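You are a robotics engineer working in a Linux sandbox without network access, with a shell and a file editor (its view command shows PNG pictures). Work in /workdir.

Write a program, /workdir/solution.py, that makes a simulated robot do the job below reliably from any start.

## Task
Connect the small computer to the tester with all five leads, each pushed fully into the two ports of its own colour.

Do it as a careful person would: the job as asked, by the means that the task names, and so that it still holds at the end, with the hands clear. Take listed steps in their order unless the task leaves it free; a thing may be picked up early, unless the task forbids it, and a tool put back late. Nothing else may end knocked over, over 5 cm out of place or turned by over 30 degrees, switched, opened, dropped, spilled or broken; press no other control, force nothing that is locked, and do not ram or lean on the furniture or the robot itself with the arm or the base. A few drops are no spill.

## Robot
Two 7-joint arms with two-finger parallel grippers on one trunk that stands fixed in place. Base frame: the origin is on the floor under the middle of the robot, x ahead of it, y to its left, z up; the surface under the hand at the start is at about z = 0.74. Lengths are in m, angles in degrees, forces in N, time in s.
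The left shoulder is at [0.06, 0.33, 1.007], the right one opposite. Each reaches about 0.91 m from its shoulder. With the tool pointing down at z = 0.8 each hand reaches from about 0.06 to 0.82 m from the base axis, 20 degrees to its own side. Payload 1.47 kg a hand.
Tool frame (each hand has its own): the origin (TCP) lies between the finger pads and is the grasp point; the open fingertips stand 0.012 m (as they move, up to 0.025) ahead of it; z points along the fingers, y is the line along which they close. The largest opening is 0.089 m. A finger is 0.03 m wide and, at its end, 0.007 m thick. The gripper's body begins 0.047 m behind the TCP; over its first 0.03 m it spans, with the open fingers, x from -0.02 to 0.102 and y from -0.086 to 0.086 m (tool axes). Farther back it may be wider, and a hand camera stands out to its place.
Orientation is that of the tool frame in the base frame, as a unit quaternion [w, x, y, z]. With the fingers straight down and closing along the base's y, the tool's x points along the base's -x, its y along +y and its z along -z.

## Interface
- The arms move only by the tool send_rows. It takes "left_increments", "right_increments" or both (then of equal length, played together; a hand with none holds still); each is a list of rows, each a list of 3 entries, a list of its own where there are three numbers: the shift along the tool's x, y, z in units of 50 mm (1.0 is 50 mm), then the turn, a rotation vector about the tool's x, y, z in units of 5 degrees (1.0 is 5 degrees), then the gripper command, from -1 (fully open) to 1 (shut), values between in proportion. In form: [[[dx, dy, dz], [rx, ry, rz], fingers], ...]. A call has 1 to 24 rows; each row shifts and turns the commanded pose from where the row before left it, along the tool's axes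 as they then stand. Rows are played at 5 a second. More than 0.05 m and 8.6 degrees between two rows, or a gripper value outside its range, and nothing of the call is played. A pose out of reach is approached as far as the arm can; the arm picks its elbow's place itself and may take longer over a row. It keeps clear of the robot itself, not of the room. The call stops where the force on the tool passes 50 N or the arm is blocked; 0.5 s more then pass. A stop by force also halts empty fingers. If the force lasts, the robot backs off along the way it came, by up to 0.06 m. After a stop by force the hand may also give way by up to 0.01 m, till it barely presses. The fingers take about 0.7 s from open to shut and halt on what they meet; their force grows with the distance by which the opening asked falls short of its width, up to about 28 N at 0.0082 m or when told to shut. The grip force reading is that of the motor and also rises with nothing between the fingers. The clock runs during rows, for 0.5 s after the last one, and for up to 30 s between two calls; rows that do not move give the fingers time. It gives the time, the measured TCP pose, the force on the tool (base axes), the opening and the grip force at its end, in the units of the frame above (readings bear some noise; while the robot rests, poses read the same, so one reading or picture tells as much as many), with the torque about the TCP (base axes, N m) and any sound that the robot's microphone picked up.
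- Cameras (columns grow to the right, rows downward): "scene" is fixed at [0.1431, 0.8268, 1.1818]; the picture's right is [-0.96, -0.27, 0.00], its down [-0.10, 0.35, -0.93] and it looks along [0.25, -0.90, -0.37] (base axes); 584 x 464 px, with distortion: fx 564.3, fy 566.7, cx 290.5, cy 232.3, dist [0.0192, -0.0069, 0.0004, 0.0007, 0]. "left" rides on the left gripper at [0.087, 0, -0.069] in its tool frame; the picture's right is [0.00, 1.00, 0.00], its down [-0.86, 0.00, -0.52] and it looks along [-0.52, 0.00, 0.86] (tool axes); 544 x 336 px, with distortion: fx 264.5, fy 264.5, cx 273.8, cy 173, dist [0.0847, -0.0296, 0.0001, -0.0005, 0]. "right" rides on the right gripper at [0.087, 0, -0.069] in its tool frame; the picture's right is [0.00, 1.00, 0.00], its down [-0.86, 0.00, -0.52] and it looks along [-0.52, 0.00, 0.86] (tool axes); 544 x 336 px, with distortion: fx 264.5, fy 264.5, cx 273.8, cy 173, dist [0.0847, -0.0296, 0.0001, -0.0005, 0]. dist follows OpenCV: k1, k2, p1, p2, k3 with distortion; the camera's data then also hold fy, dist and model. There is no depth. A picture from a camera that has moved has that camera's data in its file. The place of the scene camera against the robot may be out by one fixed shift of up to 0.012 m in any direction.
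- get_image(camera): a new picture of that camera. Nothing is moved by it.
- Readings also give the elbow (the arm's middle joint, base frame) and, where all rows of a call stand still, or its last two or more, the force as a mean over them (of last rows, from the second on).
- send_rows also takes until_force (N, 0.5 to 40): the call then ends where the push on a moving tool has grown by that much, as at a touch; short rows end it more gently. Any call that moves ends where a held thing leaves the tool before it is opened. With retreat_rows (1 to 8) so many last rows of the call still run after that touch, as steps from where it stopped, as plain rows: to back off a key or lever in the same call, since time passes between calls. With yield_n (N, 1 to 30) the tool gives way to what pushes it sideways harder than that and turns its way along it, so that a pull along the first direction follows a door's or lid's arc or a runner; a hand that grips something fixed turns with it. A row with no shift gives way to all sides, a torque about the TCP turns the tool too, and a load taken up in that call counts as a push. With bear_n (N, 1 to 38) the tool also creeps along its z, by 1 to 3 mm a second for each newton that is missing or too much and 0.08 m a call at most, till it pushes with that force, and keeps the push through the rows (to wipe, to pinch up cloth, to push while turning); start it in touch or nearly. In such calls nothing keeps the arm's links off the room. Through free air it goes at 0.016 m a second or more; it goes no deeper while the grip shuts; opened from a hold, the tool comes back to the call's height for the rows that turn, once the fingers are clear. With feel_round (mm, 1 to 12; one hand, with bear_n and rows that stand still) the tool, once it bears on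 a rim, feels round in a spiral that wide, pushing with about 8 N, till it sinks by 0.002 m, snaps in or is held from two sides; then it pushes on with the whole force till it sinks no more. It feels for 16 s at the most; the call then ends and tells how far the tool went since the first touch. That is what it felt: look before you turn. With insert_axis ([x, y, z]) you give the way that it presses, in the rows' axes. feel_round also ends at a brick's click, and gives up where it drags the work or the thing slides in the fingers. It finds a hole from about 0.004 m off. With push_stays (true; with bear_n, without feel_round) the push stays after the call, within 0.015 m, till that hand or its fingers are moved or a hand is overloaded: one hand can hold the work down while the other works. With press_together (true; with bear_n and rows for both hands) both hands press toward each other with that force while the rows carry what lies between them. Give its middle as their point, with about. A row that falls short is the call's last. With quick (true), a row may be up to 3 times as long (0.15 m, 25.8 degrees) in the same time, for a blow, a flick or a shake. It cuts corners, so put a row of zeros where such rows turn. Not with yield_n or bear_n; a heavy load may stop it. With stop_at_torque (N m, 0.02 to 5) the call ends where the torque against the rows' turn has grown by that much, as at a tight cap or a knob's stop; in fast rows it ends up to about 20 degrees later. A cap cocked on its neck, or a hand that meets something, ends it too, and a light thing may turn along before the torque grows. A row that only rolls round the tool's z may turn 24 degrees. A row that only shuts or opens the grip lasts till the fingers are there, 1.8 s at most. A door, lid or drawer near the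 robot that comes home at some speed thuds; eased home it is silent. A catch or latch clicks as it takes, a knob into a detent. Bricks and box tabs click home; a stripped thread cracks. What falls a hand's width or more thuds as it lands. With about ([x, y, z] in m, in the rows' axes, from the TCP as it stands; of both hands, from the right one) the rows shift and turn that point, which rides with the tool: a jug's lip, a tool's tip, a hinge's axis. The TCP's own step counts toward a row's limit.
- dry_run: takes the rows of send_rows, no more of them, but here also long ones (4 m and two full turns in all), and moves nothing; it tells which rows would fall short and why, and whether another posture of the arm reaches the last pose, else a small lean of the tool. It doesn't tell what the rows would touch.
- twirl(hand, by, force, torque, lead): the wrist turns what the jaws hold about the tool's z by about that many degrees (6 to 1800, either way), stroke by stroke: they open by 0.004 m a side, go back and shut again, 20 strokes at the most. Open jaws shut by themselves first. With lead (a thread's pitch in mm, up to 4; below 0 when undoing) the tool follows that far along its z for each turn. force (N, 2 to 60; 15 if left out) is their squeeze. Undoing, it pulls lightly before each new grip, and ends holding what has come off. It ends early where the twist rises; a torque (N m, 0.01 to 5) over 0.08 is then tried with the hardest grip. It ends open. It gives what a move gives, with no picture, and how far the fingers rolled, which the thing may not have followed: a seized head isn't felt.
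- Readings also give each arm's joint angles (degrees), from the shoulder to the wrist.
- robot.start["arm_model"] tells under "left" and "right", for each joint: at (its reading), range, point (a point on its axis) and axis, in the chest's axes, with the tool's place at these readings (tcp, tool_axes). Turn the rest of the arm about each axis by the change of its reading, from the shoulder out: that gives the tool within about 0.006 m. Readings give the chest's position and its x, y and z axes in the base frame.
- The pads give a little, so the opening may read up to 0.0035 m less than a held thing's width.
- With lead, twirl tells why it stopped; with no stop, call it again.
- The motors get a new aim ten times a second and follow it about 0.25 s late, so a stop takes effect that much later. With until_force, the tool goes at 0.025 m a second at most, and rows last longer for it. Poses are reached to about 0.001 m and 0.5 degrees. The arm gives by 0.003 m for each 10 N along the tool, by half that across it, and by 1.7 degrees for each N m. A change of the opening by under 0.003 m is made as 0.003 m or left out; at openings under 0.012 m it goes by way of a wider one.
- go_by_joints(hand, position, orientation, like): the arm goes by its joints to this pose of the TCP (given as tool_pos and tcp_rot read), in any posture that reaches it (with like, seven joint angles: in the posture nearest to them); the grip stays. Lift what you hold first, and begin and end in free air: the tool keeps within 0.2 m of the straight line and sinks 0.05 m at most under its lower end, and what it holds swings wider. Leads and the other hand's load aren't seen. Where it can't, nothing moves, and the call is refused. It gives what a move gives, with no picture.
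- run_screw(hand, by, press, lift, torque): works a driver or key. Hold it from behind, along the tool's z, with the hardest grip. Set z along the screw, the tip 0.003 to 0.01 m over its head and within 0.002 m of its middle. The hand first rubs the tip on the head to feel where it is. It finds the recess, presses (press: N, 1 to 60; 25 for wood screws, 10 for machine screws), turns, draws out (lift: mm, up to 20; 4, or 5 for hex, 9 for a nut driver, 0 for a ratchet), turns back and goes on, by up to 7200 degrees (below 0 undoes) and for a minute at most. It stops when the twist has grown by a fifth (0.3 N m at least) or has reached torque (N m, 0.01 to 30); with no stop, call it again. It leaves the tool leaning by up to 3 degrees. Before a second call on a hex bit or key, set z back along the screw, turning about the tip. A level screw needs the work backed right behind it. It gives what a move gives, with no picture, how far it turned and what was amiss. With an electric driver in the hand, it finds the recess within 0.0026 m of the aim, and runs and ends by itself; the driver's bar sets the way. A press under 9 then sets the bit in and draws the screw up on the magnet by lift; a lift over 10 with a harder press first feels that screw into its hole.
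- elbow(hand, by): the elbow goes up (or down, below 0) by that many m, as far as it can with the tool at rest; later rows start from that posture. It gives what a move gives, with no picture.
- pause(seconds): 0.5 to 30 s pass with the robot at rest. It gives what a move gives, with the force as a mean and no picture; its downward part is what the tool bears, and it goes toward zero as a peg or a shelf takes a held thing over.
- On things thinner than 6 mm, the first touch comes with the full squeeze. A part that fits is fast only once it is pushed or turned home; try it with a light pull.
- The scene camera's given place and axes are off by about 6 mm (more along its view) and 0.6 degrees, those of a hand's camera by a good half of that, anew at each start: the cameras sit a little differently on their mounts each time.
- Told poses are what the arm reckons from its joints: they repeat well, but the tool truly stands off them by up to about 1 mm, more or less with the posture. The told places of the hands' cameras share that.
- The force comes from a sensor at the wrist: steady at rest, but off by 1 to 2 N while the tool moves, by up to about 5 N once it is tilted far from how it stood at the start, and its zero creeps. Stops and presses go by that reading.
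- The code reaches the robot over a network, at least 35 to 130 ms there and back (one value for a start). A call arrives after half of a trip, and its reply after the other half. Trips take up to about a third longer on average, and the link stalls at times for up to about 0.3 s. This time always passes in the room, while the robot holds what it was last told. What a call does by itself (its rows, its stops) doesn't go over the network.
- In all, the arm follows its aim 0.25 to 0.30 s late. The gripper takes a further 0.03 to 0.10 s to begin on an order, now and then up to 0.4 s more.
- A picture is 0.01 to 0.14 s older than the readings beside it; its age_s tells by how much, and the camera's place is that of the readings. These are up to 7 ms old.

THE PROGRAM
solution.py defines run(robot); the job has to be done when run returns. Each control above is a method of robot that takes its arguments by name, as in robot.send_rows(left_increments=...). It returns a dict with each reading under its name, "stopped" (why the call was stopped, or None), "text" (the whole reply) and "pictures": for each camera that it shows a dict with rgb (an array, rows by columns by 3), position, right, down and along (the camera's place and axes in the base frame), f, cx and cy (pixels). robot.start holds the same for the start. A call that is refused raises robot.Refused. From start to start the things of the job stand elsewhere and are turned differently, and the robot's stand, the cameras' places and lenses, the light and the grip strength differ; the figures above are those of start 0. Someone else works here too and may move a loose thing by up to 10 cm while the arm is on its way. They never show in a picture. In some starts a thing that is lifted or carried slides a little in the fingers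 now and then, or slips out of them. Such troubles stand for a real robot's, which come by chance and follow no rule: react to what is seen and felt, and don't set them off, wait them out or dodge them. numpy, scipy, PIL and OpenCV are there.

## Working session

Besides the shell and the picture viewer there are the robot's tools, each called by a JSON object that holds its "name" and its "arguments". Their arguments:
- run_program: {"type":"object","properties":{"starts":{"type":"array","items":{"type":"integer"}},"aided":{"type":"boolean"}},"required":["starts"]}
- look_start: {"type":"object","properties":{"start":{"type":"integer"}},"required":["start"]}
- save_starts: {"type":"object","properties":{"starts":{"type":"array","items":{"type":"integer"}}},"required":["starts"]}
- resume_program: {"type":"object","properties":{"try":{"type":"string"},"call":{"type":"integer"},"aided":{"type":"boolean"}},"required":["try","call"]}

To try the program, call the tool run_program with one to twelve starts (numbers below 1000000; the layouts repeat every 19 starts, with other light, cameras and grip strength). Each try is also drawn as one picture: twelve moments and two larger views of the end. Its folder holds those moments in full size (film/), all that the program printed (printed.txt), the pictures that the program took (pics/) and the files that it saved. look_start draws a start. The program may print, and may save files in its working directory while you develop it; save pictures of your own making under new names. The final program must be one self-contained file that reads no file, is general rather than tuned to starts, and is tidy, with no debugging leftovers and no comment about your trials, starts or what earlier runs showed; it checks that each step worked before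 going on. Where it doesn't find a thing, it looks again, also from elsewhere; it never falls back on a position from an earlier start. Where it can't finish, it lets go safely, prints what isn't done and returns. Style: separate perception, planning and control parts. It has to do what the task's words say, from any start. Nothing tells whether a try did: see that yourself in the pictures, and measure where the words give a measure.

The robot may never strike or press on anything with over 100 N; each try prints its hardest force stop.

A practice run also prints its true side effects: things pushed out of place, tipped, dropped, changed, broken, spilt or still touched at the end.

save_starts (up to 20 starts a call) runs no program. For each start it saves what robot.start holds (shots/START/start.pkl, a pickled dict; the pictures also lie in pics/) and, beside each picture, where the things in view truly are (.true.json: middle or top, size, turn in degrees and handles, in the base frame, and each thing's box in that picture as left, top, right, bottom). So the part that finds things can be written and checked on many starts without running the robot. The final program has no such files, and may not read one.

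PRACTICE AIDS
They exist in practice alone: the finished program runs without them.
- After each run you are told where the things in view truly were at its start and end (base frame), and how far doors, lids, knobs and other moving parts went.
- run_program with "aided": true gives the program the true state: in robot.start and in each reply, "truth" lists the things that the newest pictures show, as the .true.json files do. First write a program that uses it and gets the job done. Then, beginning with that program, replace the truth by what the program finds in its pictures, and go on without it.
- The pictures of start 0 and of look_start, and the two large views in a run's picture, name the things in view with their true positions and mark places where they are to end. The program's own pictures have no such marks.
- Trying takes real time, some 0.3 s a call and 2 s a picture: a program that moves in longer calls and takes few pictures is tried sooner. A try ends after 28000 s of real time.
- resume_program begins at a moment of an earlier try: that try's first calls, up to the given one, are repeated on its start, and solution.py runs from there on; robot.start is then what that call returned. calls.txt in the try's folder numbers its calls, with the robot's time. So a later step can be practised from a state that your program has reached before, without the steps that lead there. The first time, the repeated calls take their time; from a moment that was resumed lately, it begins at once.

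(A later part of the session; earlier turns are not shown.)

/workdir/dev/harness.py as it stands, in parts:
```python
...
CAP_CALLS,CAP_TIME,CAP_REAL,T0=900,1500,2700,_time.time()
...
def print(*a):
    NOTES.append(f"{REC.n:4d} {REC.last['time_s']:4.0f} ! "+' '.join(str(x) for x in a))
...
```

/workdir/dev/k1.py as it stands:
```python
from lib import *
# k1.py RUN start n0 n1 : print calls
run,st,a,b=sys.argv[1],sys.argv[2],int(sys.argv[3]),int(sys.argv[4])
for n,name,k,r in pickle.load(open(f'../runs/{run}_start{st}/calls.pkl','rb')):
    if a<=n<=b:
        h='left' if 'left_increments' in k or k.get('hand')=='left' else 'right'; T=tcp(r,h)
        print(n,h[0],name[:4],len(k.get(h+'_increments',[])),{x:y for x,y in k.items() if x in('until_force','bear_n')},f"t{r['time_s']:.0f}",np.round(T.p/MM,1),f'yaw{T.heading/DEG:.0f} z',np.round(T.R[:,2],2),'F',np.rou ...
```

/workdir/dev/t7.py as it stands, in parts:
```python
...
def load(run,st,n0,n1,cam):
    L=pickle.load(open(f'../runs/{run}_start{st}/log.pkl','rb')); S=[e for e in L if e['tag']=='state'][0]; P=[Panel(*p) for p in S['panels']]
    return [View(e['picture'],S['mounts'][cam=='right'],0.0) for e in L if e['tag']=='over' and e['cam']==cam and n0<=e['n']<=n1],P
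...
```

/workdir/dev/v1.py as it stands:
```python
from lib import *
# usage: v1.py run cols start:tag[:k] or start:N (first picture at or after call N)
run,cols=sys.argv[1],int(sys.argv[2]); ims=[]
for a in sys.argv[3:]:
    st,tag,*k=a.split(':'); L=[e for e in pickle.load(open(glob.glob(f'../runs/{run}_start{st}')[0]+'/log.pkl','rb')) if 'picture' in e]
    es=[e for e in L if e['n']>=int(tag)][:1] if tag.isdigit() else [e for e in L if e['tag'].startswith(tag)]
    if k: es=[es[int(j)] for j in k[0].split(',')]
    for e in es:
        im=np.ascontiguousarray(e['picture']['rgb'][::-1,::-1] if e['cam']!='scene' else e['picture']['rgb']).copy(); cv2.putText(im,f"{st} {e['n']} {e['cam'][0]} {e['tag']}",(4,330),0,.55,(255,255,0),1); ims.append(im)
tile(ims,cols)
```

```bash
cd /workdir && cat src/e_plan.py
```

```text
# ==============================================================================
# Planning
# ==============================================================================

def looking_at(point, distance, yaw, tilt):
    """The tool pose that puts a point in the middle of the hand camera's picture."""
    axes = tool_axes(yaw, tilt)
    return Pose(point - axes @ CAMERA_IN_TOOL.apply([0.0, 0.0, distance]), axes)


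def panel_search_poses(side):
    return [Pose(np.array([x, side * y, 0.99]), tool_axes(side * yaw * DEG, 12 * DEG))
            for x, y, yaw in ((0.36, 0.18, 0), (0.3, 0.3, 10), (0.46, 0.16, -15), (0.3, 0.16, 0))]


def calibration_poses(panel, side):
    """Looks at a panel from directions different enough to tell the camera's mount."""
    return [looking_at(panel.pose.p, distance, panel.place[3] + side * yaw * DEG, tilt * DEG)
            for distance, yaw, tilt in ((0.26, 5, -5), (0.23, 42, 22), (0.23, -27, 22))]


def survey_poses(panel, side):
    """Looks down at the mat, from the likeliest places on."""
    spots = ((-0.13, 0.06), (-0.13, 0.28), (-0.13, -0.16), (-0.24, 0.16), (-0.02, 0.2))
    points = panel.pose.apply([[ahead, side * aside, -PORT_HEIGHT] for ahead, aside in spots])
    points[:, 0] = np.maximum(points[:, 0], 0.33)
    return [looking_at(point, 0.3, side * 90 * DEG, -22 * DEG) for point in points]


def inspection_poses(panel, side):
    """Looks at the plugs in a panel, steeply enough to tell how deep they sit."""
    return [looking_at(panel.pose.apply([-0.02, side * aside, 0.0]), 0.24,
                       panel.place[3] + side * yaw * DEG, tilt * DEG)
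            for aside, yaw, tilt in ((0.0, 0, -12), (0.03, 30, -5), (-0.03, -20, -5))]


def parking_pose(side):
    return Pose(np.array([0.38, side * 0.42, 1.0]), tool_axes(side * 30 * DEG))


# ---- Room for the hand -------------------------------------------------------

def surface_points(corners, spacing=9 * MM):
    """Points all over a six-sided solid, given by its corners in the order of `grid`."""
    cube = corners.reshape(2, 2, 2, 3)
    counts = [int(np.linalg.norm(np.diff(cube, axis=k), axis=-1).max() / spacing) + 2
              for k in range(3)]
    shares = grid(*(np.linspace(0, 1, count) for count in counts))
    shares = shares[(shares % 1 == 0).any(axis=1)]
    a, b, c = (np.c_[1 - shares[:, k], shares[:, k]] for k in range(3))
    return np.einsum("ni,nj,nk,ijkd->nd", a, b, c, cube)


@lru_cache(maxsize=None)
def hand_points(opening_mm):
    """Points on the hand in the tool frame: fingers, body, plug box and camera."""
    body = [box_corners([-21, -52, -77], [21, 52, -47]), box_corners([-38, -52, -160], [38, 52, -82]),
            box_corners([-57, -18, -125], [-30, 18, -82]), box_corners([68, -20, -100], [104, 20, -52])]
    solids = finger_solids(opening_mm * MM) + [corners * MM for corners in body]
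    return np.vstack([surface_points(corners) for corners in solids])


def clearance(points, panels):
    """How far points keep from the devices and from what is seated in them."""
    least = np.inf
    for panel in panels:
        local = panel.pose.inverse().apply(points)
        boxes = [panel.case()]
        for colour in panel.seated:
            y, half = (panel.colours.index(colour) - 2) * PORT_PITCH, KINDS[colour].width / 2
            boxes.append(([-BODY_LENGTH - 2 * BOOT_LENGTH, y - half, -PORT_HEIGHT],
                          [0.0, y + half, KINDS[colour].height / 2]))
        for low, high in boxes:
            least = min(least, np.maximum(low - local, local - high).max(axis=1).min())
    return least


def hand_clearance(tool, opening, panels):
    return clearance(tool.apply(hand_points(int(np.ceil(opening / MM)))), panels)


def wrist_allows(tool, side):
    """Whether the wrist can turn the hand to a pose's yaw at that place."""
    inward = np.arctan2(SHOULDER_Y - side * tool.p[1], tool.p[0] - SHOULDER_X)
    outward = wrap(side * tool.heading, WRIST_MIDDLE)
    return abs(outward - WRIST_MIDDLE) < 175 * DEG and -15 * DEG < outward + inward < 355 * DEG


# ---- Grasps ------------------------------------------------------------------

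GRASP_TILT = 4 * DEG
GRASP_SETBACK = 6 * MM
TIP_GAP = 1.2 * MM
RAKE_GAP = 0.6 * MM
MEETING_TILT = 70 * DEG
WORKING_GAP = 80 * MM  # from a wall, for a square grasp


@dataclass
class Grasp:
    """A way to get at a plug: the fingers land on the mat, then slide along it.

    A "square" grasp holds the body so that the plug can be pushed in, a "pinch"
    holds the body or the cord in any way, and a "rake" draws the cord away
    from a wall with shut fingers.
    """

    plug: Plug
    style: str
    landing: Pose
    opening: float
    cost: float
    slide: np.ndarray = field(default_factory=lambda: np.zeros(3))

    @property
    def tool(self):
        return self.landing.shifted(self.slide)


def standing_on_mat(point, axes, opening, gap):
    """The tool pose with the fingers round a point and their lowest corner near the mat."""
    half = opening / 2 + FINGER_THICKNESS
    corners = grid([-FINGER_HALF_WIDTH + 2 * MM, FINGER_HALF_WIDTH - 2 * MM], [-half, half],
                   [FINGER_REACH]) @ axes.T
    height = TABLE_Z + gap - corners[:, 2].min()
    depth = (point[2] - height) / axes[2, 2]
    return Pose(point - depth * axes[:, 2], axes)


def clutter_cost(view, clutter, tool, opening, ahead=0.0):
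    """The area of other leads in the way: it counts most between the fingers.

    ahead is how far the plug sticks out in front of them.
    """
    half = opening / 2 + FINGER_THICKNESS
    spots = grid(np.arange(-FINGER_HALF_WIDTH - ahead, FINGER_HALF_WIDTH + MM / 2, MM),
                 np.arange(-half, half + MM / 2, MM), [FINGER_REACH])
    inner, beside = abs(spots[:, 1]) < opening / 2, spots[:, 0] >= -FINGER_HALF_WIDTH
    weights = np.where(beside, np.where(inner, 2.0, 0.5), 0.5 * inner)
    points = tool.apply(spots) * [1, 1, 0] + UP * (TABLE_Z + 3 * MM)
    return float(weights @ ramp(sample(clutter, view.project(points)), 0.3, 0.7))


def square_pose(plug, opening, back=0.0, aside=0.0):
    point = plug.pose.apply([-FINGER_HALF_WIDTH - GRASP_SETBACK - back, aside, 0.0])
    return standing_on_mat(point, tool_axes(plug.pose.heading, GRASP_TILT), opening, TIP_GAP)


def square_grasps(view, clutter, plug):
    """Straight down on the body, or from beyond the tip, sweeping crossing cords back."""
    sticks_out = GRASP_SETBACK + plug.kind.tip_length
    for slack, aside in ((4, 0), (3, 0), (2, 0), (3, 1.2), (3, -1.2)):
        opening = plug.kind.width + 2 * slack * MM
        for back in (0, 2, 4):
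            tool = square_pose(plug, opening, back * MM, aside * MM)
            cost = clutter_cost(view, clutter, tool, opening, sticks_out)
            yield Grasp(plug, "square", tool, opening, cost + 4 * back + 3 * (4 - slack + abs(aside)))
    opening, unsafe = plug.kind.width + 7 * MM, np.maximum(clutter, hidden_mask(view, []))
    for sweep in np.arange(12, 55, 6) * MM:
        landing, slide = square_pose(plug, opening, -sweep), -sweep * plug.pose.R[:, 0]
        cost = 2 * clutter_cost(view, unsafe, landing, opening, max(sticks_out - sweep, 0.0))
        yield Grasp(plug, "square", landing, opening, cost + 15 + 0.5 * sweep / MM, slide)


def stretches(plug):
    """Parts of a lead as long as a finger is wide, from the plug on.

    Each is given as a cost, points on its axis, its heading, width and height.
    """
    kind = plug.kind
    for cost, middle in ((0, -BODY_LENGTH / 2), (6, -2 * MM)):
        points = plug.pose.apply(grid(middle + np.array([0.015, 0.0, -0.015]), [0.0], [0.0]))
        yield cost, points, plug.pose.heading, kind.width, kind.height
    for k in range(3, len(plug.cord) - 3):
        points = plug.cord[k - 3:k + 4]
        x, y, _ = points[0] - points[-1]
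        yield 10 + 3 * k, points, np.arctan2(y, x), kind.cord, kind.cord


def pinches(view, clutter, plug, parts=None):
    """Fingers round the body or the cord, with the hand either way round."""
    for cost, points, heading, width, height in parts or stretches(plug):
        is_body = height > 6 * MM
        opening, gap = width + 9 * MM, TIP_GAP if is_body else -1.5 * MM
        for flip, tilt in grid([0, 1], [0, -9, 9, -18, 18] if is_body else [0]):
            axes = tool_axes(heading + flip * np.pi, tilt * DEG)
            tool = standing_on_mat(points.mean(axis=0), axes, opening, gap)
            awkward = 20 * flip + 1.5 * abs(tilt)
            yield Grasp(plug, "pinch", tool, opening,
                        70 + cost + awkward + clutter_cost(view, clutter, tool, opening))


def tugs(views, plug, found, side):
    """Pinches anywhere on a lead's cord, the nearer to the plug the better."""
    clutters = [clutter_map(view, plug) for view in views]
    for middle, heading in found:
        k = np.argmin([np.linalg.norm(view.project(middle) - view.centre) for view in views])
        outward = heading if side > 0 else heading - np.pi
        cost = 0.4 * np.linalg.norm(middle - plug.middle) / MM
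        yield from pinches(views[k], clutters[k], plug,
                           [(cost, middle[None], outward, plug.kind.cord, plug.kind.cord)])


def rake_gap(width, height, lean):
    """How far from a lead's axis leaning fingers can reach the mat; None if they would ride over it."""
    sine, cosine = np.sin(lean), np.cos(lean)
    step_out, step_up = FINGER_STEP @ [[cosine, -sine], [sine, cosine]] + [0.0, RAKE_GAP]
    if step_up > height + 0.3 * MM:
        return width / 2 + 0.8 * height * np.tan(lean)
    if step_up < 0.52 * height:
        return width / 2 + step_out + 0.8 * (height - step_up) * np.tan(lean)
    return None


def rakes(view, clutter, plug, panels):
    """Shut fingers, leaning away from a wall, set down between it and the lead."""
    for cost, points, heading, width, height in list(stretches(plug))[:14]:
        stroke = max(WORKING_GAP - clearance(points, panels), 25 * MM) + 0.5 * cost * MM
        for skew, lean, spare, flip in grid([0, -12, 12], [22, 27, 32, 38], [2.5, 1], [0, 1]):
            gap = rake_gap(width, height, lean * DEG)
            if gap is None:
                continue
            yaw = heading + skew * DEG + flip * np.pi
            across = turn(yaw)[:, 1]
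            sign = max((1, -1), key=lambda s: clearance(points + s * 0.02 * across, panels))
            out, middle = sign * across, points.mean(axis=0)
            edge = middle + (((points - middle) @ out).min() - gap - spare * MM) * out
            axes = tool_axes(yaw, 0.0, -sign * lean * DEG)
            low_edge = axes @ [0.0, sign * FINGER_THICKNESS, FINGER_REACH]
            landing = Pose(edge * [1, 1, 0] + UP * (TABLE_Z + RAKE_GAP) - low_edge, axes)
            awkward = 0.4 * (lean + abs(skew)) - 3 * spare + 20 * flip
            yield Grasp(plug, "rake", landing, 0.0,
                        80 + 0.5 * cost + awkward + 0.5 * clutter_cost(view, clutter, landing, 0.0),
                        (stroke + gap) * out)


def cheapest(grasps, side, panels, tried):
    """The best of the grasps that the hand has room for, shunning those tried in vain."""
    def cost(grasp):
        alike = [np.linalg.norm(old.landing.p - grasp.landing.p) < 12 * MM
                 for old in tried if old.style == grasp.style]
        return grasp.cost + 25 * len(alike) + 40 * sum(alike)

    for grasp in sorted(grasps, key=cost):
        if all(wrist_allows(pose, side) and hand_clearance(pose, grasp.opening, panels) > 3 * MM
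               for pose in (grasp.landing, grasp.tool)):
            return replace(grasp, cost=cost(grasp))
    return None


def best_grasp(view, plug, side, panels, tried):
    clutter = clutter_map(view, plug)
    grasps = [*square_grasps(view, clutter, plug), *pinches(view, clutter, plug)]
    if clearance(plug.cord[:12], panels) < WORKING_GAP:
        grasps += rakes(view, clutter, plug, panels)
    return cheapest(grasps, side, panels, tried)


def centred_in_hand(tool, plug):
    """A plug's pose in the tool frame, once the fingers have closed on it."""
    held = tool.inverse() @ plug.pose
    ahead = held.R[:, 0] * [1, 0, 1] / np.hypot(held.R[0, 0], held.R[2, 0])
    across = np.array([0.0, 1.0, 0.0])
    return Pose(held.p * [1, 0, 1], np.c_[ahead, across, np.cross(ahead, across)])


def axis_rise(kind, gripped_width):
    """How much higher the axis of a rolled plug lay above the mat than that of a flat one."""
    standing = np.interp(gripped_width, [kind.height, kind.diagonal], [kind.width, kind.diagonal])
    return (standing - kind.height) / 2


def meeting_pose(panels, colour, side):
    """The tool pose in which a hand holds a plug up for the other hand."""
    x, y, _ = np.mean([panel.port(colour).p for panel in panels], axis=0)
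    point = np.array([np.clip(x - 0.08, 0.42, 0.5), np.clip(y, -0.1, 0.1), TABLE_Z + 0.15])
    inward = np.arctan2(SHOULDER_Y - side * point[1], point[0] - SHOULDER_X)
    return Pose(point, tool_axes(-0.7 * side * inward, MEETING_TILT))


def tip_pose(plug_pose, roll):
    """Fingers round a plug's metal tip from ahead, rolled about the plug's axis."""
    return plug_pose @ Pose(np.array([FINGER_REACH + 3 * MM, 0.0, 0.0]),
                            turn(roll=roll) @ tool_axes(0.0, -90 * DEG))


def roll_needed(kind, body_width, tip_width):
    """How far to roll a plug to lay it flat, given the widths felt at its body and its tip."""
    if body_width < kind.height + 0.6 * MM or tip_width < kind.tip_height + 0.8 * MM:
        return 90 * DEG
    return 0.0 if abs(tip_width - kind.tip_width) < 0.35 * MM else 45 * DEG


# ---- Order and places --------------------------------------------------------

def is_own_end(plug, side, panels):
    """Whether a plug is the end of its lead that belongs on the given side."""
    if any(plug.colour in panel.seated for panel in panels):
        return True
    between_devices = np.mean([panel.place[1] for panel in panels])
    return side * (plug.middle[1] - between_devices + 0.15 * np.sin(plug.pose.heading)) > 0


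def covering(plug, port, side):
    """How likely the cord from a port is to come to lie on a loose plug, from 0 to 1."""
    ahead, aside, _ = port.inverse().apply(plug.middle)
    return ramp(side * aside, 0.06, 0.0) * ramp(ahead, -0.24, -0.16)


def next_grasp(grasps, panel, side, panels):
    """The grasp to make now: an easy one, whose cord will not get in the way of the others.

    The grasps are given in the order of their ports, from the inner end on.
    """
    def cost(rank):
        grasp = grasps[rank]
        total = grasp.cost + 4 * rank + 300 * (not is_own_end(grasp.plug, side, panels))
        if grasp.style == "square":
            port, plugged = panel.port(grasp.plug.colour), [replace(panel, seated={grasp.plug.colour})]
            for other in grasps[:rank] + grasps[rank + 1:]:
                blocked = hand_clearance(other.landing, other.opening, plugged) < 3 * MM
                total += 150 * blocked
                total += (35 if other.style == "square" else 150) * covering(other.plug, port, side)
        return total

    return grasps[min(range(len(grasps)), key=cost)]


def into_working_area(points, panels):
    """The nearest points in front of the devices that are well inside the bench's edges."""
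    x, y = np.mean([panel.place[:2] for panel in panels], axis=0)
    return np.clip(points, [x - 0.21, y - 0.33, -np.inf], [x - 0.05, y + 0.33, np.inf])


def tug_end(tool, plug, panels):
    """Where to take a pinched cord, to draw its plug toward the middle of the mat."""
    middle = np.mean([panel.pose.apply([-0.2, 0.0, 0.0]) for panel in panels], axis=0)
    way = (middle - plug.middle) * [1, 1, 0]
    point = into_working_area(tool.p + 0.11 * way / np.linalg.norm(way), panels)
    return setting_down(Pose(point, tool.R), 20 * MM, panels).shifted(UP * PORT_HEIGHT)


def distance_to_lines(point, starts, end):
    """How far a point is from the straight lines that run from each start to the end."""
    ways = end - starts
    shares = np.clip(((point - starts) * ways).sum(axis=1) / ((ways ** 2).sum(axis=1) + 1e-9), 0, 1)
    return np.linalg.norm(starts + shares[:, None] * ways - point, axis=1)


def clear_place(views, plug, held, others, side, panels):
    """A pose nearby in which a plug lies free and handy, its cord slack and off the other plugs."""
    step, xs, ys = 2.5 * MM, np.arange(0.2, 0.75, 2.5 * MM), np.arange(-0.55, 0.55, 2.5 * MM)
    cells = grid(xs, ys, [TABLE_Z + 2 * MM]).reshape(len(xs), len(ys), 3)
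    room = room_map(views, plug.colour, panels, cells).astype(np.float32)
    yaw = side * np.clip(wrap(side * plug.pose.heading, 90 * DEG), 40 * DEG, 130 * DEG)
    spots = grid(np.arange(0.29, 0.62, 0.01), np.arange(-0.46, 0.461, 0.01), [plug.middle[2]])
    hands = spots + (lying_pose(np.zeros(3), yaw) @ held.inverse()).p
    along = spots[:, None] + np.outer([-20 * MM, 0.0, 20 * MM], turn(yaw)[:, 0])
    free = sample(room, (along[..., 1::-1] - [ys[0], xs[0]]) / step).min(axis=1)
    length = np.linalg.norm(spots - plug.middle, axis=1)
    cost = length + 8 * np.maximum(28 * MM - free, 0) + 3 * np.maximum(25 * MM - length, 0)
    for points in (spots, hands):
        cost += 20 * np.linalg.norm(points - into_working_area(points, panels), axis=1)
    for other in others:
        passing = distance_to_lines(other.middle, spots, plug.cord[:45][-1])
        cost += 6 * np.maximum(32 * MM - passing, 0)
    for panel in panels:
        if plug.colour in panel.seated:
            anchor = panel.port(plug.colour).apply([-BODY_LENGTH - 4 * BOOT_LENGTH, 0.0, 0.0])
            cost += 20 * np.maximum(np.linalg.norm(spots - anchor, axis=1) - CORD_LENGTH + 0.02, 0)
    opening = plug.kind.width + 8 * MM
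    for spot in spots[np.argsort(cost)]:
        placed = Plug(plug.colour, lying_pose(spot, yaw))
        if (clearance(spot[None], panels) > WORKING_GAP
                and hand_clearance(square_pose(placed, opening), opening, panels) > 12 * MM
                and hand_clearance(placed.pose @ held.inverse(), opening, panels) > 3 * MM):
            return placed.pose
    return plug.pose


def setting_down(tool, opening, panels):
    """The nearest tool pose on the mat, toward the robot, at which the hand has room."""
    floor = Pose(tool.p * [1, 1, 0] + UP * (TABLE_Z + FINGER_REACH + 2.5 * MM), tool.R)
    poses = (floor.shifted([-back, 0.0, 0.0]) for back in np.arange(0.0, 0.3, 0.02))
    return next((pose for pose in poses if hand_clearance(pose, opening, panels) > 0), floor)


# ---- Cords caught under a device ---------------------------------------------

def caught_at(plug, panel):
    """Where a plug's cord runs under a device; None if it does not."""
    bare = [replace(panel, seated=set())]
    gaps = np.array([clearance(point[None], bare) for point in plug.cord])
    if gaps.min() < 2.5 * MM or gaps[-1] < 6 * MM:
        return plug.cord[np.argmax(gaps <= max(gaps.min(), 3 * MM))]
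    return None


def steadying_pose(panel):
    """Shut fingers against the top of a panel, in its middle."""
    height = panel.height - PORT_HEIGHT - 18 * MM + FINGER_REACH
    return Pose(panel.pose.apply([-FINGER_HALF_WIDTH, 0.0, height]), tool_axes(panel.place[3]))


def peeling(tool, point, panel, side, panels):
    """Where to start and which way to pull, to peel a cord out from under a device's edge."""
    outward = side * panel.pose.R[:, 1]
    way = -0.74 * panel.pose.R[:, 0] + 0.25 * outward + 0.62 * UP
    grip = tool.apply([0.0, 0.0, FINGER_REACH - 4 * MM])
    start = tool.shifted(point + 0.85 * np.linalg.norm(point - grip) * way - grip)
    poses = (start.shifted(aside * outward) for aside in np.arange(0.0, 0.1, 3 * MM))
    return next((pose for pose in poses if hand_clearance(pose, 20 * MM, panels) > 6 * MM), tool), way


# ---- Ways --------------------------------------------------------------------

SAFE_Z = TABLE_Z + TESTER_HEIGHT + 2 * FINGER_REACH


def between(start, end, side, step):
    """Poses from start to end; the yaw goes the way round that the wrist allows."""
    first, last = (wrap(pose.heading, side * WRIST_MIDDLE) for pose in (start, end))
    upright = turn(-first) @ start.R
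    bend = Rotation.from_matrix(upright.T @ turn(-last) @ end.R).as_rotvec()
    angle = abs(last - first) + np.linalg.norm(bend)
    count = int(np.ceil(max(np.linalg.norm(end.p - start.p) / step, angle / (8.4 * DEG), 1)))
    return [Pose(start.p + share * (end.p - start.p),
                 turn(first + share * (last - first)) @ upright
                 @ Rotation.from_rotvec(share * bend).as_matrix())
            for share in np.arange(1, count + 1) / count]


def raised(pose, z):
    """The pose, lifted to the height z if it is lower."""
    return pose.shifted(UP * max(z - pose.p[2], 0.0))


def way_over(start, end):
    """Waypoints that cross above everything on the table."""
    return [raised(start, SAFE_Z), raised(end, SAFE_Z), end]


def carrying_way(start, end, side, held, panels):
    """Waypoints for a hand with a plug: low if there is room, so that the cord stays slack."""
    points = np.r_[hand_points(20), held.apply([[14 * MM, 0, 0], [0, 0, 0], [-40 * MM, 0, 0]])]
    lifted = raised(start, end.p[2])
    drawn_back = lifted.shifted([min(end.p[0] - 0.02 - start.p[0], 0.0), 0.0, 0.0])
    needed = min(12 * MM, clearance(lifted.apply(points), panels) - MM)
    for way in ([lifted, end], [lifted, drawn_back, end]):
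        poses = [pose for a, b in zip(way, way[1:]) for pose in between(a, b, side, 20 * MM)]
        if min(clearance(pose.apply(points), panels) for pose in poses) > needed:
            return way
    return way_over(start, end)


def close_look_pose(tool, opening, panels):
    """A look at a grasp from just above it, with the fingers out of the picture's way."""
    ahead = turn(tool.heading)[:, 0] * 45 * MM
    pose = tool.shifted(ahead + UP * 75 * MM)
    return pose if hand_clearance(pose, opening, panels) > 10 * MM else raised(pose, SAFE_Z)


def before_port(port, kind, held, gap, above=0.0):
    """The tool pose that holds a plug in line with a port, its tip a gap from the panel."""
    return port.advanced(x=-kind.tip_length - gap, z=above) @ held.inverse()
```

```bash
cd /workdir/dev && python k1.py 021 25 112 152 150 | sed -E "s/ z \[[^]]*\]//; s/ T \[[^]]*\]//"
```

```text
112 l send 3 {} t196 [429.9  34.2 802.2] yaw-5 F [ 0.  -0.1  0.2] w10.8 
113 l send 10 {'until_force': 8} t198 [454.6  32.7 802.7] yaw-4 F [-0.4  0.9  0.4] w10.8 stopped in row 10 (left hand): the force on the tool changed by as much as was asked; the commanded pose now lies on the row's line, as far along as t
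114 l send 2 {} t199 [455.1  32.7 802.7] yaw-5 F [-1.8  0.   0.6] w10.8 
115 l send 2 {} t200 [455.9  32.7 802.8] yaw-5 F [-3.8  0.8  1.5] w10.8 
116 l send 2 {} t201 [456.4  32.6 802.8] yaw-5 F [-4.9  1.3  2.1] w10.8 
117 l send 2 {} t202 [456.8  32.5 802.6] yaw-5 F [-6.3  1.1  2.5] w10.8 
118 l send 2 {} t203 [456.9  32.5 802.6] yaw-5 F [-6.5  0.7  1.2] w10.8 
119 l send 2 {} t204 [458.9  32.2 802.7] yaw-5 F [-5.6  0.6  0.4] w10.8 
120 l send 2 {} t205 [459.5  32.4 802.6] yaw-5 F [-6.4  0.5  1.1] w10.8 
121 l send 2 {} t206 [459.5  32.5 802.7] yaw-5 F [-8.3  0.5  1.7] w10.8 
122 l send 2 {} t207 [459.6  32.4 802.8] yaw-5 F [-9.9  1.4  1.8] w10.8 
123 l send 2 {} t208 [459.6  32.4 802.8] yaw-5 F [-11.3   1.3   2.1] w10.8 
124 l send 2 {} t210 [459.7  32.3 802.8] yaw-5 F [-14.    2.8   3.8] w10.8 
125 l send 2 {} t210 [459.8  32.4 802.9] yaw-5 F [-16.6   2.4   3.4] w10.8 
126 l send 2 {} t212 [459.9  32.4 802.9] yaw-5 F [-18.2   2.2   3.6] w10.8 
127 l send 2 {} t213 [460.   32.3 803. ] yaw-5 F [-20.    3.2   3.2] w10.8 
128 l send 2 {} t214 [460.2  32.3 802.9] yaw-5 F [-20.7   2.7   1.9] w10.8 
129 l send 2 {} t215 [460.3  32.3 802.9] yaw-5 F [-22.1   2.4   2.2] w10.8 
130 l send 3 {} t216 [460.1  32.4 802.6] yaw-5 F [-4.7 -3.1 -7.4] w10.8 
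131 l send 1 {} t217 [460.1  32.4 802.6] yaw-5 F [ 0.  -0.3  0.3] w14.4 
132 l send 1 {} t218 [460.1  32.4 802.5] yaw-5 F [ 0.1 -0.3  0.4] w10.8 
133 l send 2 {} t219 [460.2  32.2 802.7] yaw-5 F [-5.9 -2.6 -6.5] w10.8 
134 l send 2 {} t220 [460.2  32.2 802.7] yaw-5 F [-9.6 -0.4 -3.1] w10.8 
135 l send 2 {} t221 [460.2  32.1 802.7] yaw-5 F [-12.2   0.4  -0.6] w10.8 
136 l send 2 {} t222 [460.4  32.1 802.7] yaw-5 F [-13.8   0.3   0. ] w10.8 
137 l send 2 {} t224 [461.   32.  802.7] yaw-5 F [-16.    1.6   0.9] w10.8 
138 l send 2 {} t224 [461.3  32.  802.8] yaw-5 F [-17.8   1.8   1.5] w10.8 
139 l send 2 {} t226 [462.1  31.6 802.9] yaw-5 F [-18.3   2.1   1.6] w10.8 
140 l send 2 {} t226 [462.2  31.6 803. ] yaw-5 F [-19.    1.5   0.4] w10.8 
141 l send 2 {} t228 [462.3  31.5 803.1] yaw-5 F [-21.4   3.    1.9] w10.8 
142 l send 2 {} t229 [464.2  30.4 802.6] yaw-5 F [-17.8   0.1  -0.6] w10.8 
143 l send 2 {} t230 [464.3  30.4 802.6] yaw-5 F [-20.4   1.3   1.1] w10.8 
144 l send 3 {} t231 [464.1  30.6 802.4] yaw-5 F [-5.1 -3.9 -8. ] w10.8 
145 l send 4 {} t232 [462.8  32.6 802.3] yaw-5 F [  2.5  -3.6 -10.1] w10.8 
146 l send 5 {'until_force': 12} t234 [452.5  39.6 802.7] yaw-4 F [-8.1  3.7  4.2] w10.4 stopped in row 3 (left hand): the force on the tool changed by as much as was asked; the commanded pose now lies on the row's line, as far along as th
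147 l send 9 {'until_force': 4} t235 [452.5  39.6 802. ] yaw-4 F [-2.7  1.3  0.3] w10.4 stopped in row 2 (left hand): the force on the tool changed by as much as was asked; the commanded pose now lies on the row's line, as far along as th
148 l send 1 {} t236 [455.6  38.6 802.7] yaw-4 F [ 0.  -0.1  0.3] w30.4 
149 l send 8 {} t238 [452.6  38.7 913.3] yaw-4 F [-0.1 -0.2  0.2] w30.4 
150 l send 1 {} t239 [452.6  38.7 913.3] yaw-4 F [-0.1 -0.2  0.2] w0.0 
151 l send 3 {} t240 [465.7  73.6 921.6] yaw-5 F [ 0.2 -0.4  0.5] w88.8 
```

```bash
cd /workdir/dev && grep -h -E "home|STUCK|HOLDS|DO .* square" ../runs/021_start*/notes.txt | awk '/DO/{c=$5} /home|STUCK|HOLDS/{print $3,c,$0}' | sed -E 's/ +/ /g' | cut -d' ' -f1,2,6- | sort -k2,2 -k1,1 | grep -E "green|STUCK|HOLDS" | tr '\n' ';'
```

```text
l blue STUCK [-7.1 -0.7 0.3] [-21. 2. 3.];r blue STUCK [-7.9 0.8 0.1] [-23. -1. 2.];l green STUCK [-1.1 -0.9 0.8] [-20. -0. 1.];l green STUCK [-3. -0.2 1.4] [-22. 1. 2.];l green STUCK [-5.2 0.6 1.1] [-22. 1. 2.];l green home [-0. 0.1 1.1] [-9. 1. -0.];l green home [-0.2 -0.3 1. ] [-12. 2. 1.];l green home [-0.2 0.4 0.6] [-12. 1. 1.];l green home [-0.3 -0. -0.1] [-11. 0. 0.];l green home [-0.3 -0. 0.6] [-11. 1. 0.];l green home [-0.5 0.1 0.4] [-13. 0. -0.];l green home [-1.2 0. 0.1] [-11. 0. 0.];l green home [0.2 0.1 0.4] [-13. 1. 0.];l green home [0.5 0. 0.9] [-10. -1. -1.];l green home [1.2 0.3 1.5] [-11. -0. 0.];r green STUCK [-5.2 -0.3 -0.4] [-22. -2. 2.];r green home [ 0.5 -0.4 1.2] [-11. -1. -1.];r green home [ 0.6 -0.1 1.1] [-12. 0. 1.];r green home [ 1.3 -0.2 0.5] [-13. -0. -1.];r green home [-0.1 -0.4 0.9] [-13. -0. 0.];r green home [-0.7 -0.7 1.4] [-12. 0. 1.];r green home [0.4 0.5 0.7] [-9. -0. -1.];r green home [0.5 0.3 0.4] [-10. 1. 0.];r green home [0.7 0.2 0.6] [-10. 0.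 0.];r green home [0.8 0.5 0.6] [-11. 0. 0.];r green home [1.3 0.2 0.1] [-12. -0. 0.];r yellow STUCK [ 6.4 -0.2 8.6] [-23. 0. 4.];r yellow STUCK [-5.8 0.2 -2.1] [-21. -1. 2.];r yellow STUCK [-6.7 0.2 2.3] [-22. -0. 1.];
```

```bash
cd /workdir/dev && python - <<'E'
import pickle,glob,collections
for st in (25,24,35,36,32):
    c=pickle.load(open(f'../runs/021_start{st}/calls.pkl','rb'))
    print(st,[(n,[l for l in r['text'].splitlines() if l.startswith('heard')][0][7:30]) for n,name,k,r in c if 'heard' in r['text']])
E
python v1.py 021 3 25:108 25:111 25:152 25:202 25:240 25:281
```

```text
25 [(89, 'snap'), (188, 'snap'), (227, 'snap'), (267, 'snap')]
24 [(77, 'snap'), (116, 'snap'), (154, 'snap'), (191, 'snap'), (226, 'snap'), (278, 'snap'), (315, 'snap'), (358, 'snap'), (395, 'snap'), (428, 'snap')]
35 [(51, 'snap'), (85, 'snap'), (117, 'snap'), (152, 'snap'), (185, 'snap'), (226, 'snap'), (259, 'snap'), (291, 'snap'), (335, 'snap'), (368, 'snap')]
36 [(92, 'snap'), (131, 'snap'), (169, 'snap'), (264, 'snap'), (316, 'snap'), (359, 'snap'), (391, 'snap'), (424, 'snap'), (469, 'snap'), (503, 'snap')]
32 [(90, 'snap'), (123, 'snap'), (160, 'snap'), (194, 'snap'), (228, 'snap'), (355, 'snap'), (394, 'snap'), (499, 'snap'), (588, 'snap'), (626, 'snap')]
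```

View /workdir/dev/out/m.png

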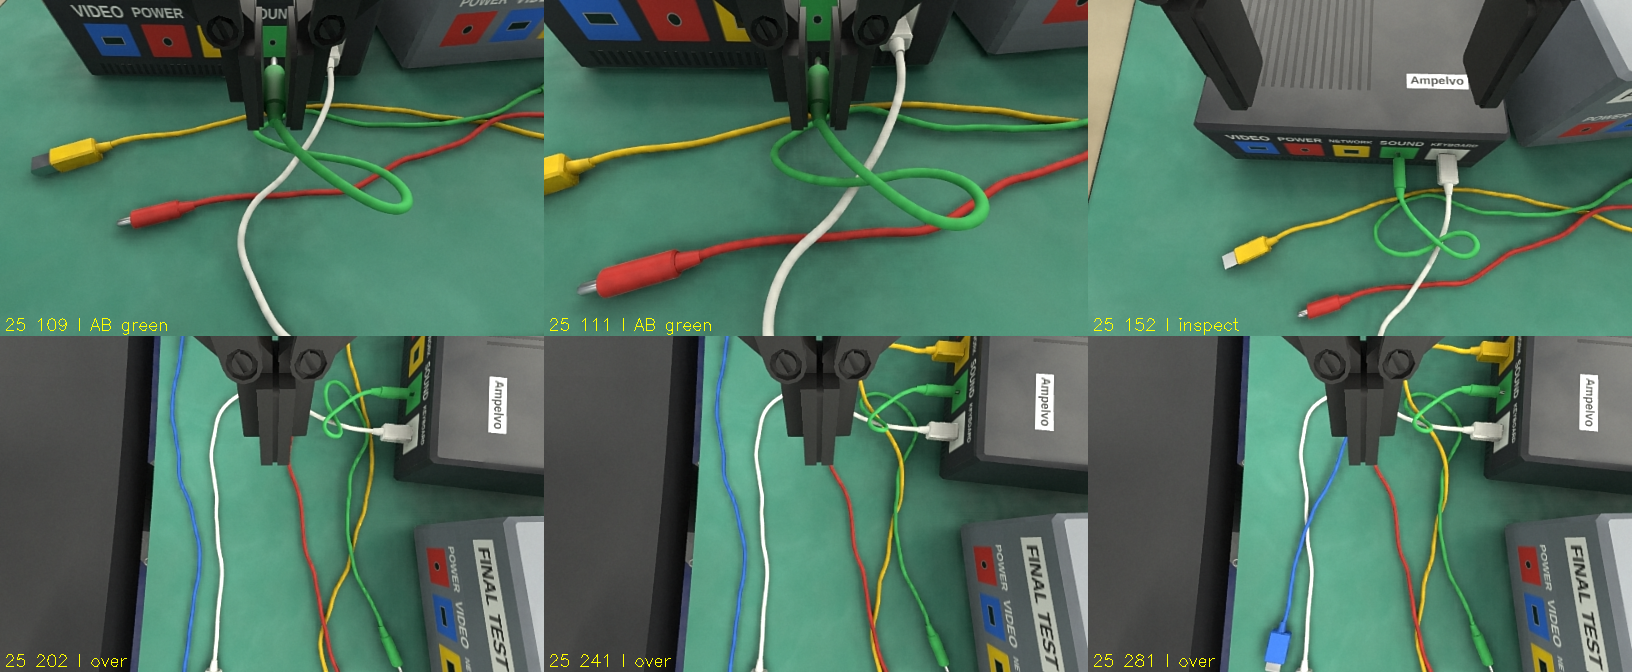

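```bash
cd /workdir/dev && cat > w1.py <<'E'
import pickle,sys,re,numpy as np
from scipy.spatial.transform import Rotation as Ro
np.set_printoptions(precision=1,suppress=True,linewidth=200)
run=sys.argv[1]
def show(st,n0,n1,hand):
    c=[x for x in pickle.load(open(f'../runs/{run}_start{st}/calls.pkl','rb')) if n0<=x[0]<=n1]
    i0=[i for i,x in enumerate(c) if x[2].get('until_force')==8][-1]-1
    r0=c[i0][3]; F0=np.array(r0[hand+'_force']);T0=np.array(r0[hand+'_torque'])
    w,x,y,z=r0[hand+'_tcp_rot']; R=Ro.from_quat([x,y,z,w]).as_matrix(); ya=R[:,1]; A=np.c_[np.cross(ya,[0,0,1]),ya,[0,0,1]]
    p0=np.array(r0[hand+'_tool_pos'])
    for n,name,k,r in c[i0+1:]:
        F=A.T@(np.array(r[hand+'_force'])-F0);T=A.T@(np.array(r[hand+'_torque'])-T0)
        p=np.array(r[hand+'_tool_pos']); w,x,y,z=r[hand+'_tcp_rot']; rv=A.T@(Ro.from_quat([x,y,z,w])*Ro.from_matrix(R).inv()).as_rotvec()*57.3
        M=T-np.cross([0.0225,0,0.78-p[2]],F)
        print(n,'p',A.T@(p-p0)*1e3,'rot',rv,'F',F,'M',np.round(M*1e3).astype(int),'snap' if 'snap' in r['text'] else '')
for a in sys.argv[2:]:
    st,n0,n1,h=a.split(':'); print('--',a); show(st,int(n0),int(n1),dict(l='left',r='right')[h])
E
grep -h -E "DO green|home|STUCK" ../runs/021_start24/notes.txt | head -4;  grep -h -A2 -E "DO green" ../runs/021_start35/notes.txt ../runs/021_start33/notes.txt| cut -c1-60; python w1.py 021 25:105:145:l 24:45:78:l 35:300:336:r
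```

```text
  39   65 l DO green square cost 0 slide 0 at [444. 227.] 93
  70  111 l STUCK [-3.  -0.2  1.4] [-22.   1.   2.]
  78  120 l home [1.2 0.3 1.5] [-11.  -0.   0.]
 117  179 l home [-1.6  0.6 -0.2] [-14.   1.   0.]
  65  103 l DO green square cost 0 slide 0 at [414. 232.] 89
  86  138 l home [-1.2  0.   0.1] [-11.   0.   0.]
  97  152 l survey 2 ['y1.1sq22', 'r1.1sq0', 'b1.1sq0']
--
 305  456 r DO green square cost 0 slide 0 at [ 390. -266.] 
 325  485 r STUCK [-5.2 -0.3 -0.4] [-22.  -2.   2.]
 336  497 r home [ 0.5 -0.4  1.2] [-11.  -1.  -1.]
--
  69  110 l DO green square cost 0 slide 0 at [391. 141.] 93
  91  145 l home [-0.3 -0.  -0.1] [-11.   0.   0.]
 102  158 l survey 2 ['y1.1sq0', 'r1.1sq0', 'b1.1sq0']
--
 347  526 r DO green square cost 0 slide 0 at [ 405. -362.] 
 367  554 r home [0.7 0.2 0.6] [-10.   0.   0.]
 379  574 ! All five leads are connected.
-- 25:105:145:l
113 p [24.7  0.5  0.5] rot [-0.  -0.   0.1] F [-0.5  1.   0.2] M [-11 -16 -22] 
114 p [25.2  0.5  0.5] rot [ 0.   0.  -0.1] F [-1.8 -0.   0.4] M [  9 -11 -29] 
115 p [26.   0.6  0.6] rot [-0.   0.1 -0. ] F [-3.9  0.6  1.3] M [ -4 -48 -13] 
116 p [26.5  0.5  0.6] rot [0.1 0.2 0. ] F [-5.   1.   1.9] M [ -4 -50 -22] 
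117 p [26.9  0.5  0.4] rot [ 0.1  0.2 -0.1] F [-6.4  0.7  2.3] M [ 20 -39  -5] 
118 p [27.   0.5  0.4] rot [ 0.1  0.3 -0.1] F [-6.5  0.3  1. ] M [ 28 -52 -16] 
119 p [29.1  0.3  0.5] rot [ 0.1  0.2 -0.1] F [-5.6  0.2  0.2] M [  8 -42   4] 
120 p [29.6  0.6  0.4] rot [ 0.1  0.2 -0.1] F [-6.4  0.1  0.9] M [ 33 -62  -2] 
121 p [29.6  0.7  0.5] rot [ 0.1  0.3 -0.2] F [-8.3 -0.1  1.5] M [  28 -103   22] 
122 p [29.7  0.6  0.6] rot [ 0.2  0.5 -0.2] F [-10.    0.7   1.6] M [  18 -119  -16] 
123 p [29.7  0.6  0.6] rot [ 0.2  0.6 -0.2] F [-11.4   0.5   1.9] M [  20 -104    9] 
124 p [29.9  0.5  0.6] rot [ 0.4  0.8 -0.2] F [-14.2   1.8   3.6] M [ 18 -98  20] 
125 p [29.9  0.6  0.7] rot [ 0.4  1.  -0.3] F [-16.7   1.2   3.2] M [  37 -106   24] 
126 p [30.   0.6  0.7] rot [ 0.4  1.  -0.4] F [-18.3   0.8   3.4] M [  43 -118   31] 
127 p [30.2  0.5  0.8] rot [ 0.5  1.3 -0.4] F [-20.2   1.7   3. ] M [  20 -122   22] 
128 p [30.4  0.5  0.7] rot [ 0.5  1.5 -0.4] F [-20.9   1.1   1.7] M [  19 -125   15] 
129 p [30.5  0.5  0.7] rot [ 0.5  1.6 -0.4] F [-22.2   0.7   2. ] M [  35 -109   34] 
130 p [30.2  0.6  0.4] rot [ 0.1  1.  -0.3] F [-4.4 -3.3 -7.6] M [ 35 -14 -15] 
131 p [30.2  0.6  0.4] rot [ 0.1  0.9 -0.5] F [ 0.  -0.2  0.1] M [ 26 -16  -6] 
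132 p [30.2  0.6  0.3] rot [ 0.1  0.9 -0.5] F [ 0.1 -0.2  0.2] M [25 -1 -6] 
133 p [30.4  0.4  0.5] rot [ 0.3  1.  -0.3] F [-5.7 -2.9 -6.7] M [ 34  -1 -44] 
134 p [30.4  0.4  0.5] rot [ 0.4  1.  -0.2] F [-9.5 -1.1 -3.3] M [ 23 -30 -36] 
135 p [30.4  0.3  0.5] rot [ 0.4  1.  -0.2] F [-12.2  -0.5  -0.8] M [ 20 -33 -19] 
136 p [30.6  0.3  0.5] rot [ 0.4  1.2 -0.3] F [-13.8  -0.7  -0.2] M [ 25 -56 -24] 
137 p [31.2  0.3  0.5] rot [ 0.5  1.3 -0.2] F [-16.1   0.4   0.7] M [ 39 -75  -9] 
138 p [31.5  0.3  0.6] rot [ 0.6  1.4 -0.3] F [-17.9   0.5   1.3] M [ 24 -65 -10] 
139 p [32.3 -0.   0.7] rot [ 0.6  1.4 -0.3] F [-18.4   0.7   1.4] M [ 10 -97  -6] 
140 p [32.4 -0.   0.8] rot [ 0.5  1.5 -0.4] F [-19.1   0.1   0.2] M [   3 -123  -12] 
141 p [32.5 -0.1  0.9] rot [ 0.7  1.7 -0.3] F [-21.6   1.4   1.7] M [-11 -97 -11] 
142 p [34.5 -1.   0.4] rot [ 0.5  1.5 -0.4] F [-17.8  -1.2  -0.8] M [   3 -110   -2] 
143 p [34.6 -1.   0.4] rot [ 0.6  1.6 -0.4] F [-20.4  -0.2   0.9] M [  22 -150  -15] 
144 p [34.4 -0.9  0.2] rot [ 0.2  1.  -0.3] F [-4.8 -4.2 -8.2] M [ 21 -16 -16] 
145 p [32.9  1.   0.1] rot [ 0.2  0.7 -0.1] F [  2.8  -3.3 -10.3] M [ -1  -5 -77] 
-- 24:45:78:l
50 p [23.2 -0.2  1. ] rot [-0.  -0.1 -0. ] F [ 0.3 -0.5  0.4] M [72 99  0] 
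51 p [23.1 -0.3  0.6] rot [ 0.1 -0.   0. ] F [-2.3  0.7  1.5] M [40 24  4] 
52 p [24.5 -0.   0.9] rot [ 0.  -0.  -0.1] F [-2.4  0.   1.9] M [57 40 -1] 
53 p [25.1 -0.   1.2] rot [ 0.   0.1 -0.1] F [-3.7 -0.4  1.9] M [65  0 -1] 
54 p [25.9 -0.1  1.1] rot [ 0.1  0.2 -0.1] F [-5.2  0.2  2.3] M [64 -7  5] 
55 p [26.1 -0.2  1.2] rot [ 0.1  0.3 -0.1] F [-5.5  0.3  1.4] M [46 58  4] 
56 p [29.  -0.1  1.2] rot [ 0.1  0.2 -0.1] F [-3.4  0.1 -0.5] M [14 19 -2] 
57 p [29.1 -0.2  1.3] rot [ 0.   0.3 -0.1] F [-4.  -0.  -0.3] M [ -9  42 -19] 
58 p [29.4 -0.   1.4] rot [ 0.1  0.3 -0.1] F [-5.9  0.7  0.4] M [ 5 31  4] 
59 p [29.8 -0.1  1.4] rot [ 0.3  0.4 -0.1] F [-7.8  1.3  1.4] M [64 18 21] 
60 p [30.2 -0.1  1.3] rot [0.2 0.6 0. ] F [-9.4  2.1  2.2] M [ 42 -20  22] 
61 p [30.4  0.1  1.4] rot [ 0.3  0.7 -0.2] F [-10.3   1.    1.1] M [ 84 -17  17] 
62 p [30.6 -0.1  1.4] rot [ 0.3  0.8 -0.2] F [-12.    1.7   2. ] M [ 90 -30  32] 
63 p [31.1  0.1  1.8] rot [ 0.3  0.8 -0.3] F [-13.5   1.7   2.6] M [ 51 -42  22] 
64 p [31.1  0.1  1.8] rot [ 0.3  0.9 -0.3] F [-14.1   1.8   2.8] M [ 49 -52  20] 
65 p [31.2  0.   1.9] rot [ 0.4  1.  -0.3] F [-15.1   2.1   1.9] M [ 45 -69  22] 
66 p [31.4  0.1  1.9] rot [ 0.4  1.1 -0.5] F [-16.8   2.    2.5] M [ 35 -52  16] 
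67 p [31.7 -0.2  1.7] rot [ 0.6  1.3 -0.4] F [-18.    2.    1.7] M [ 70 -50  24] 
68 p [31.8 -0.1  1.8] rot [ 0.6  1.3 -0.6] F [-20.1   1.8   2.3] M [ 82 -39  39] 
69 p [32.1 -0.3  1.8] rot [ 0.6  1.5 -0.4] F [-21.7   2.4   3.2] M [ 67 -55  35] 
70 p [32.5 -0.3  1.8] rot [ 0.5  1.6 -0.7] F [-22.5   1.    1.7] M [  72 -114   39] 
71 p [32.2 -0.1  1.5] rot [ 0.1  1.  -0.6] F [-4.4 -5.1 -8.3] M [ 33  27 -14] 
72 p [32.2 -0.1  1.6] rot [ 0.1  0.9 -0.7] F [-0.3 -0.4  0.5] M [ 45 -20  -2] 
73 p [32.2 -0.1  1.5] rot [ 0.1  0.9 -0.7] F [-0.2 -0.4  0.4] M [ 47 -10  -1] 
74 p [32.2  0.2  1.7] rot [-0.   1.  -0.8] F [-5.7 -4.1 -6.4] M [ 15 136 -57] 
75 p [32.2  0.1  1.7] rot [-0.   1.  -0.8] F [-8.3 -2.9 -4.1] M [ -7 117 -55] 
76 p [32.3 -0.   1.7] rot [-0.   1.  -0.7] F [-11.2  -1.4  -1.4] M [ 18  90 -27] 
77 p [36.7  0.1  1.8] rot [ 0.1  0.8 -0.6] F [-8.3 -1.6 -1.7] M [52 15  5] snap
78 p [36.7  0.1  1.9] rot [ 0.1  0.9 -0.6] F [-11.   -0.2   0. ] M [71  1 14] 
-- 35:300:336:r
315 p [25.7 -0.1 -2.1] rot [-0.1  0.9  0.1] F [-6.5 -0.6  0.8] M [43 10 12] 
316 p [26.4  0.  -1.9] rot [-0.1  1.2  0.1] F [-8.6 -0.3  1.3] M [39 19 17] 
317 p [28.4  0.2 -2. ] rot [0.  1.  0.1] F [-4.9 -0.2 -2.3] M [57 -9 15] 
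318 p [28.8  0.2 -1.9] rot [0.  1.3 0.1] F [-8.  -0.1 -0.1] M [ 37  59 -17] 
319 p [28.8  0.2 -1.8] rot [-0.1  1.3  0.1] F [-10.6  -0.6   1.8] M [46 60  2] 
320 p [28.8  0.3 -1.8] rot [-0.1  1.3  0.1] F [-13.2  -0.9   3.7] M [33 61 10] 
321 p [29.   0.  -1.5] rot [-0.2  1.6  0.1] F [-16.2  -1.2   3.7] M [ 30 -13  -3] 
322 p [29.  -0.1 -1.5] rot [-0.1  1.8  0.2] F [-18.3  -0.2   5. ] M [30 64  4] 
323 p [29.2 -0.1 -1.4] rot [-0.1  2.   0.2] F [-18.9  -0.3   2.9] M [24 63  6] 
324 p [29.6 -0.2 -1. ] rot [-0.2  2.2  0.2] F [-18.7  -0.6   0.1] M [22 77  3] 
325 p [30.1 -0.1 -1. ] rot [-0.2  2.3  0.2] F [-21.5  -1.5   1.5] M [91 19 14] 
326 p [29.7 -0.3  0.2] rot [-0.2  1.2  0.3] F [-2.3  1.1 -8.8] M [ 45 151  35] 
327 p [29.8 -0.3  0.2] rot [-0.2  1.2  0.3] F [ 0.1 -0.4  0.1] M [59 13 29] 
328 p [29.7 -0.4  0.1] rot [-0.2  1.2  0.2] F [-0.2 -0.7  0.3] M [55 11 16] 
329 p [29.7 -0.5  0.3] rot [0.  1.1 0.3] F [-2.9  0.7 -8.2] M [ 22 122  34] 
330 p [30.3 -0.4  0.3] rot [-0.1  1.   0.3] F [-8.1 -0.5 -1.1] M [67 46 22] 
331 p [31.  -0.4  0.3] rot [-0.1  1.   0.5] F [-11.7   0.2   2.2] M [92 61 36] 
332 p [31.1 -0.4  0.3] rot [-0.1  1.2  0.5] F [-12.6   0.6   2.8] M [13 37 27] 
333 p [31.3 -0.4  0.6] rot [-0.1  1.4  0.5] F [-12.6   0.6   0.4] M [45 69 27] 
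334 p [31.8 -0.4  0.6] rot [-0.1  1.5  0.5] F [-14.4   0.4   1.7] M [48 48 30] 
335 p [35.8 -0.2  0.5] rot [-0.1  1.3  0.3] F [-8.4  0.6 -2.6] M [14 66 17] snap
336 p [35.8 -0.2  0.6] rot [-0.1  1.3  0.2] F [-10.5  -0.8  -0.9] M [74 55 27] 
```

```bash
cd /workdir/dev && grep -E " r " ../runs/021_start23/notes.txt | cut -c1-110 | head -30; python v1.py 021 3 23:224 23:227 23:264 23:267 23:395 23:398
```

```text
  14   24 r calibrated 0.95
 229  357 r survey 2 ['r1.1sq21', 'b1.1sq40', 'y0.9pi188', 'w1.1sq0', 'g1.1ra85']
 231  361 r DO red square cost 26 slide 18 at [ 497. -329.] -85
 256  402 r home [1.1 0.  0.2] [-11.   0.  -1.]
 269  422 r survey 2 ['b1.1sq38', 'y0.9NO', 'w1.1sq0', 'g1.1ra86']
 275  433 r survey 2 ['b1.1sq39', 'y0.9NO', 'w1.1sq0', 'g1.1ra86']
 281  444 r survey 2 ['b1.1sq39', 'y0.9NO', 'w1.1sq0', 'g1.1ra86']
 283  448 r DO white square cost 0 slide 0 at [ 398. -398.] -86
 303  482 r home [-0.6 -0.1  0.7] [-9.  0. -2.]
 314  496 r survey 2 ['b1.1sq70', 'y0.9NO', 'g1.1ra86']
 316  500 r DO blue square cost 68 slide 0 at [ 419. -224.] -92
 319  505 r short 2.8
 338  532 r home [2.1 0.4 0.7] [-12.  -0.   1.]
 349  546 r survey 2 ['y0.9NO', 'g1.1ra85']
 349  546 r DO green rake cost 85 slide 59 at [ 513. -301.] -85
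 364  577 r survey 4 ['y0.9pi221', 'g1.1sq0']
 366  581 r DO green square cost 0 slide 0 at [ 460. -300.] -110
 389  614 r home [ 1.3 -0.2  0.5] [-13.  -0.  -1.]
 400  628 r survey 2 ['y1.0NO']
 406  638 r survey 2 ['y1.0NO']
 412  649 r survey 2 ['y1.0NO']
```

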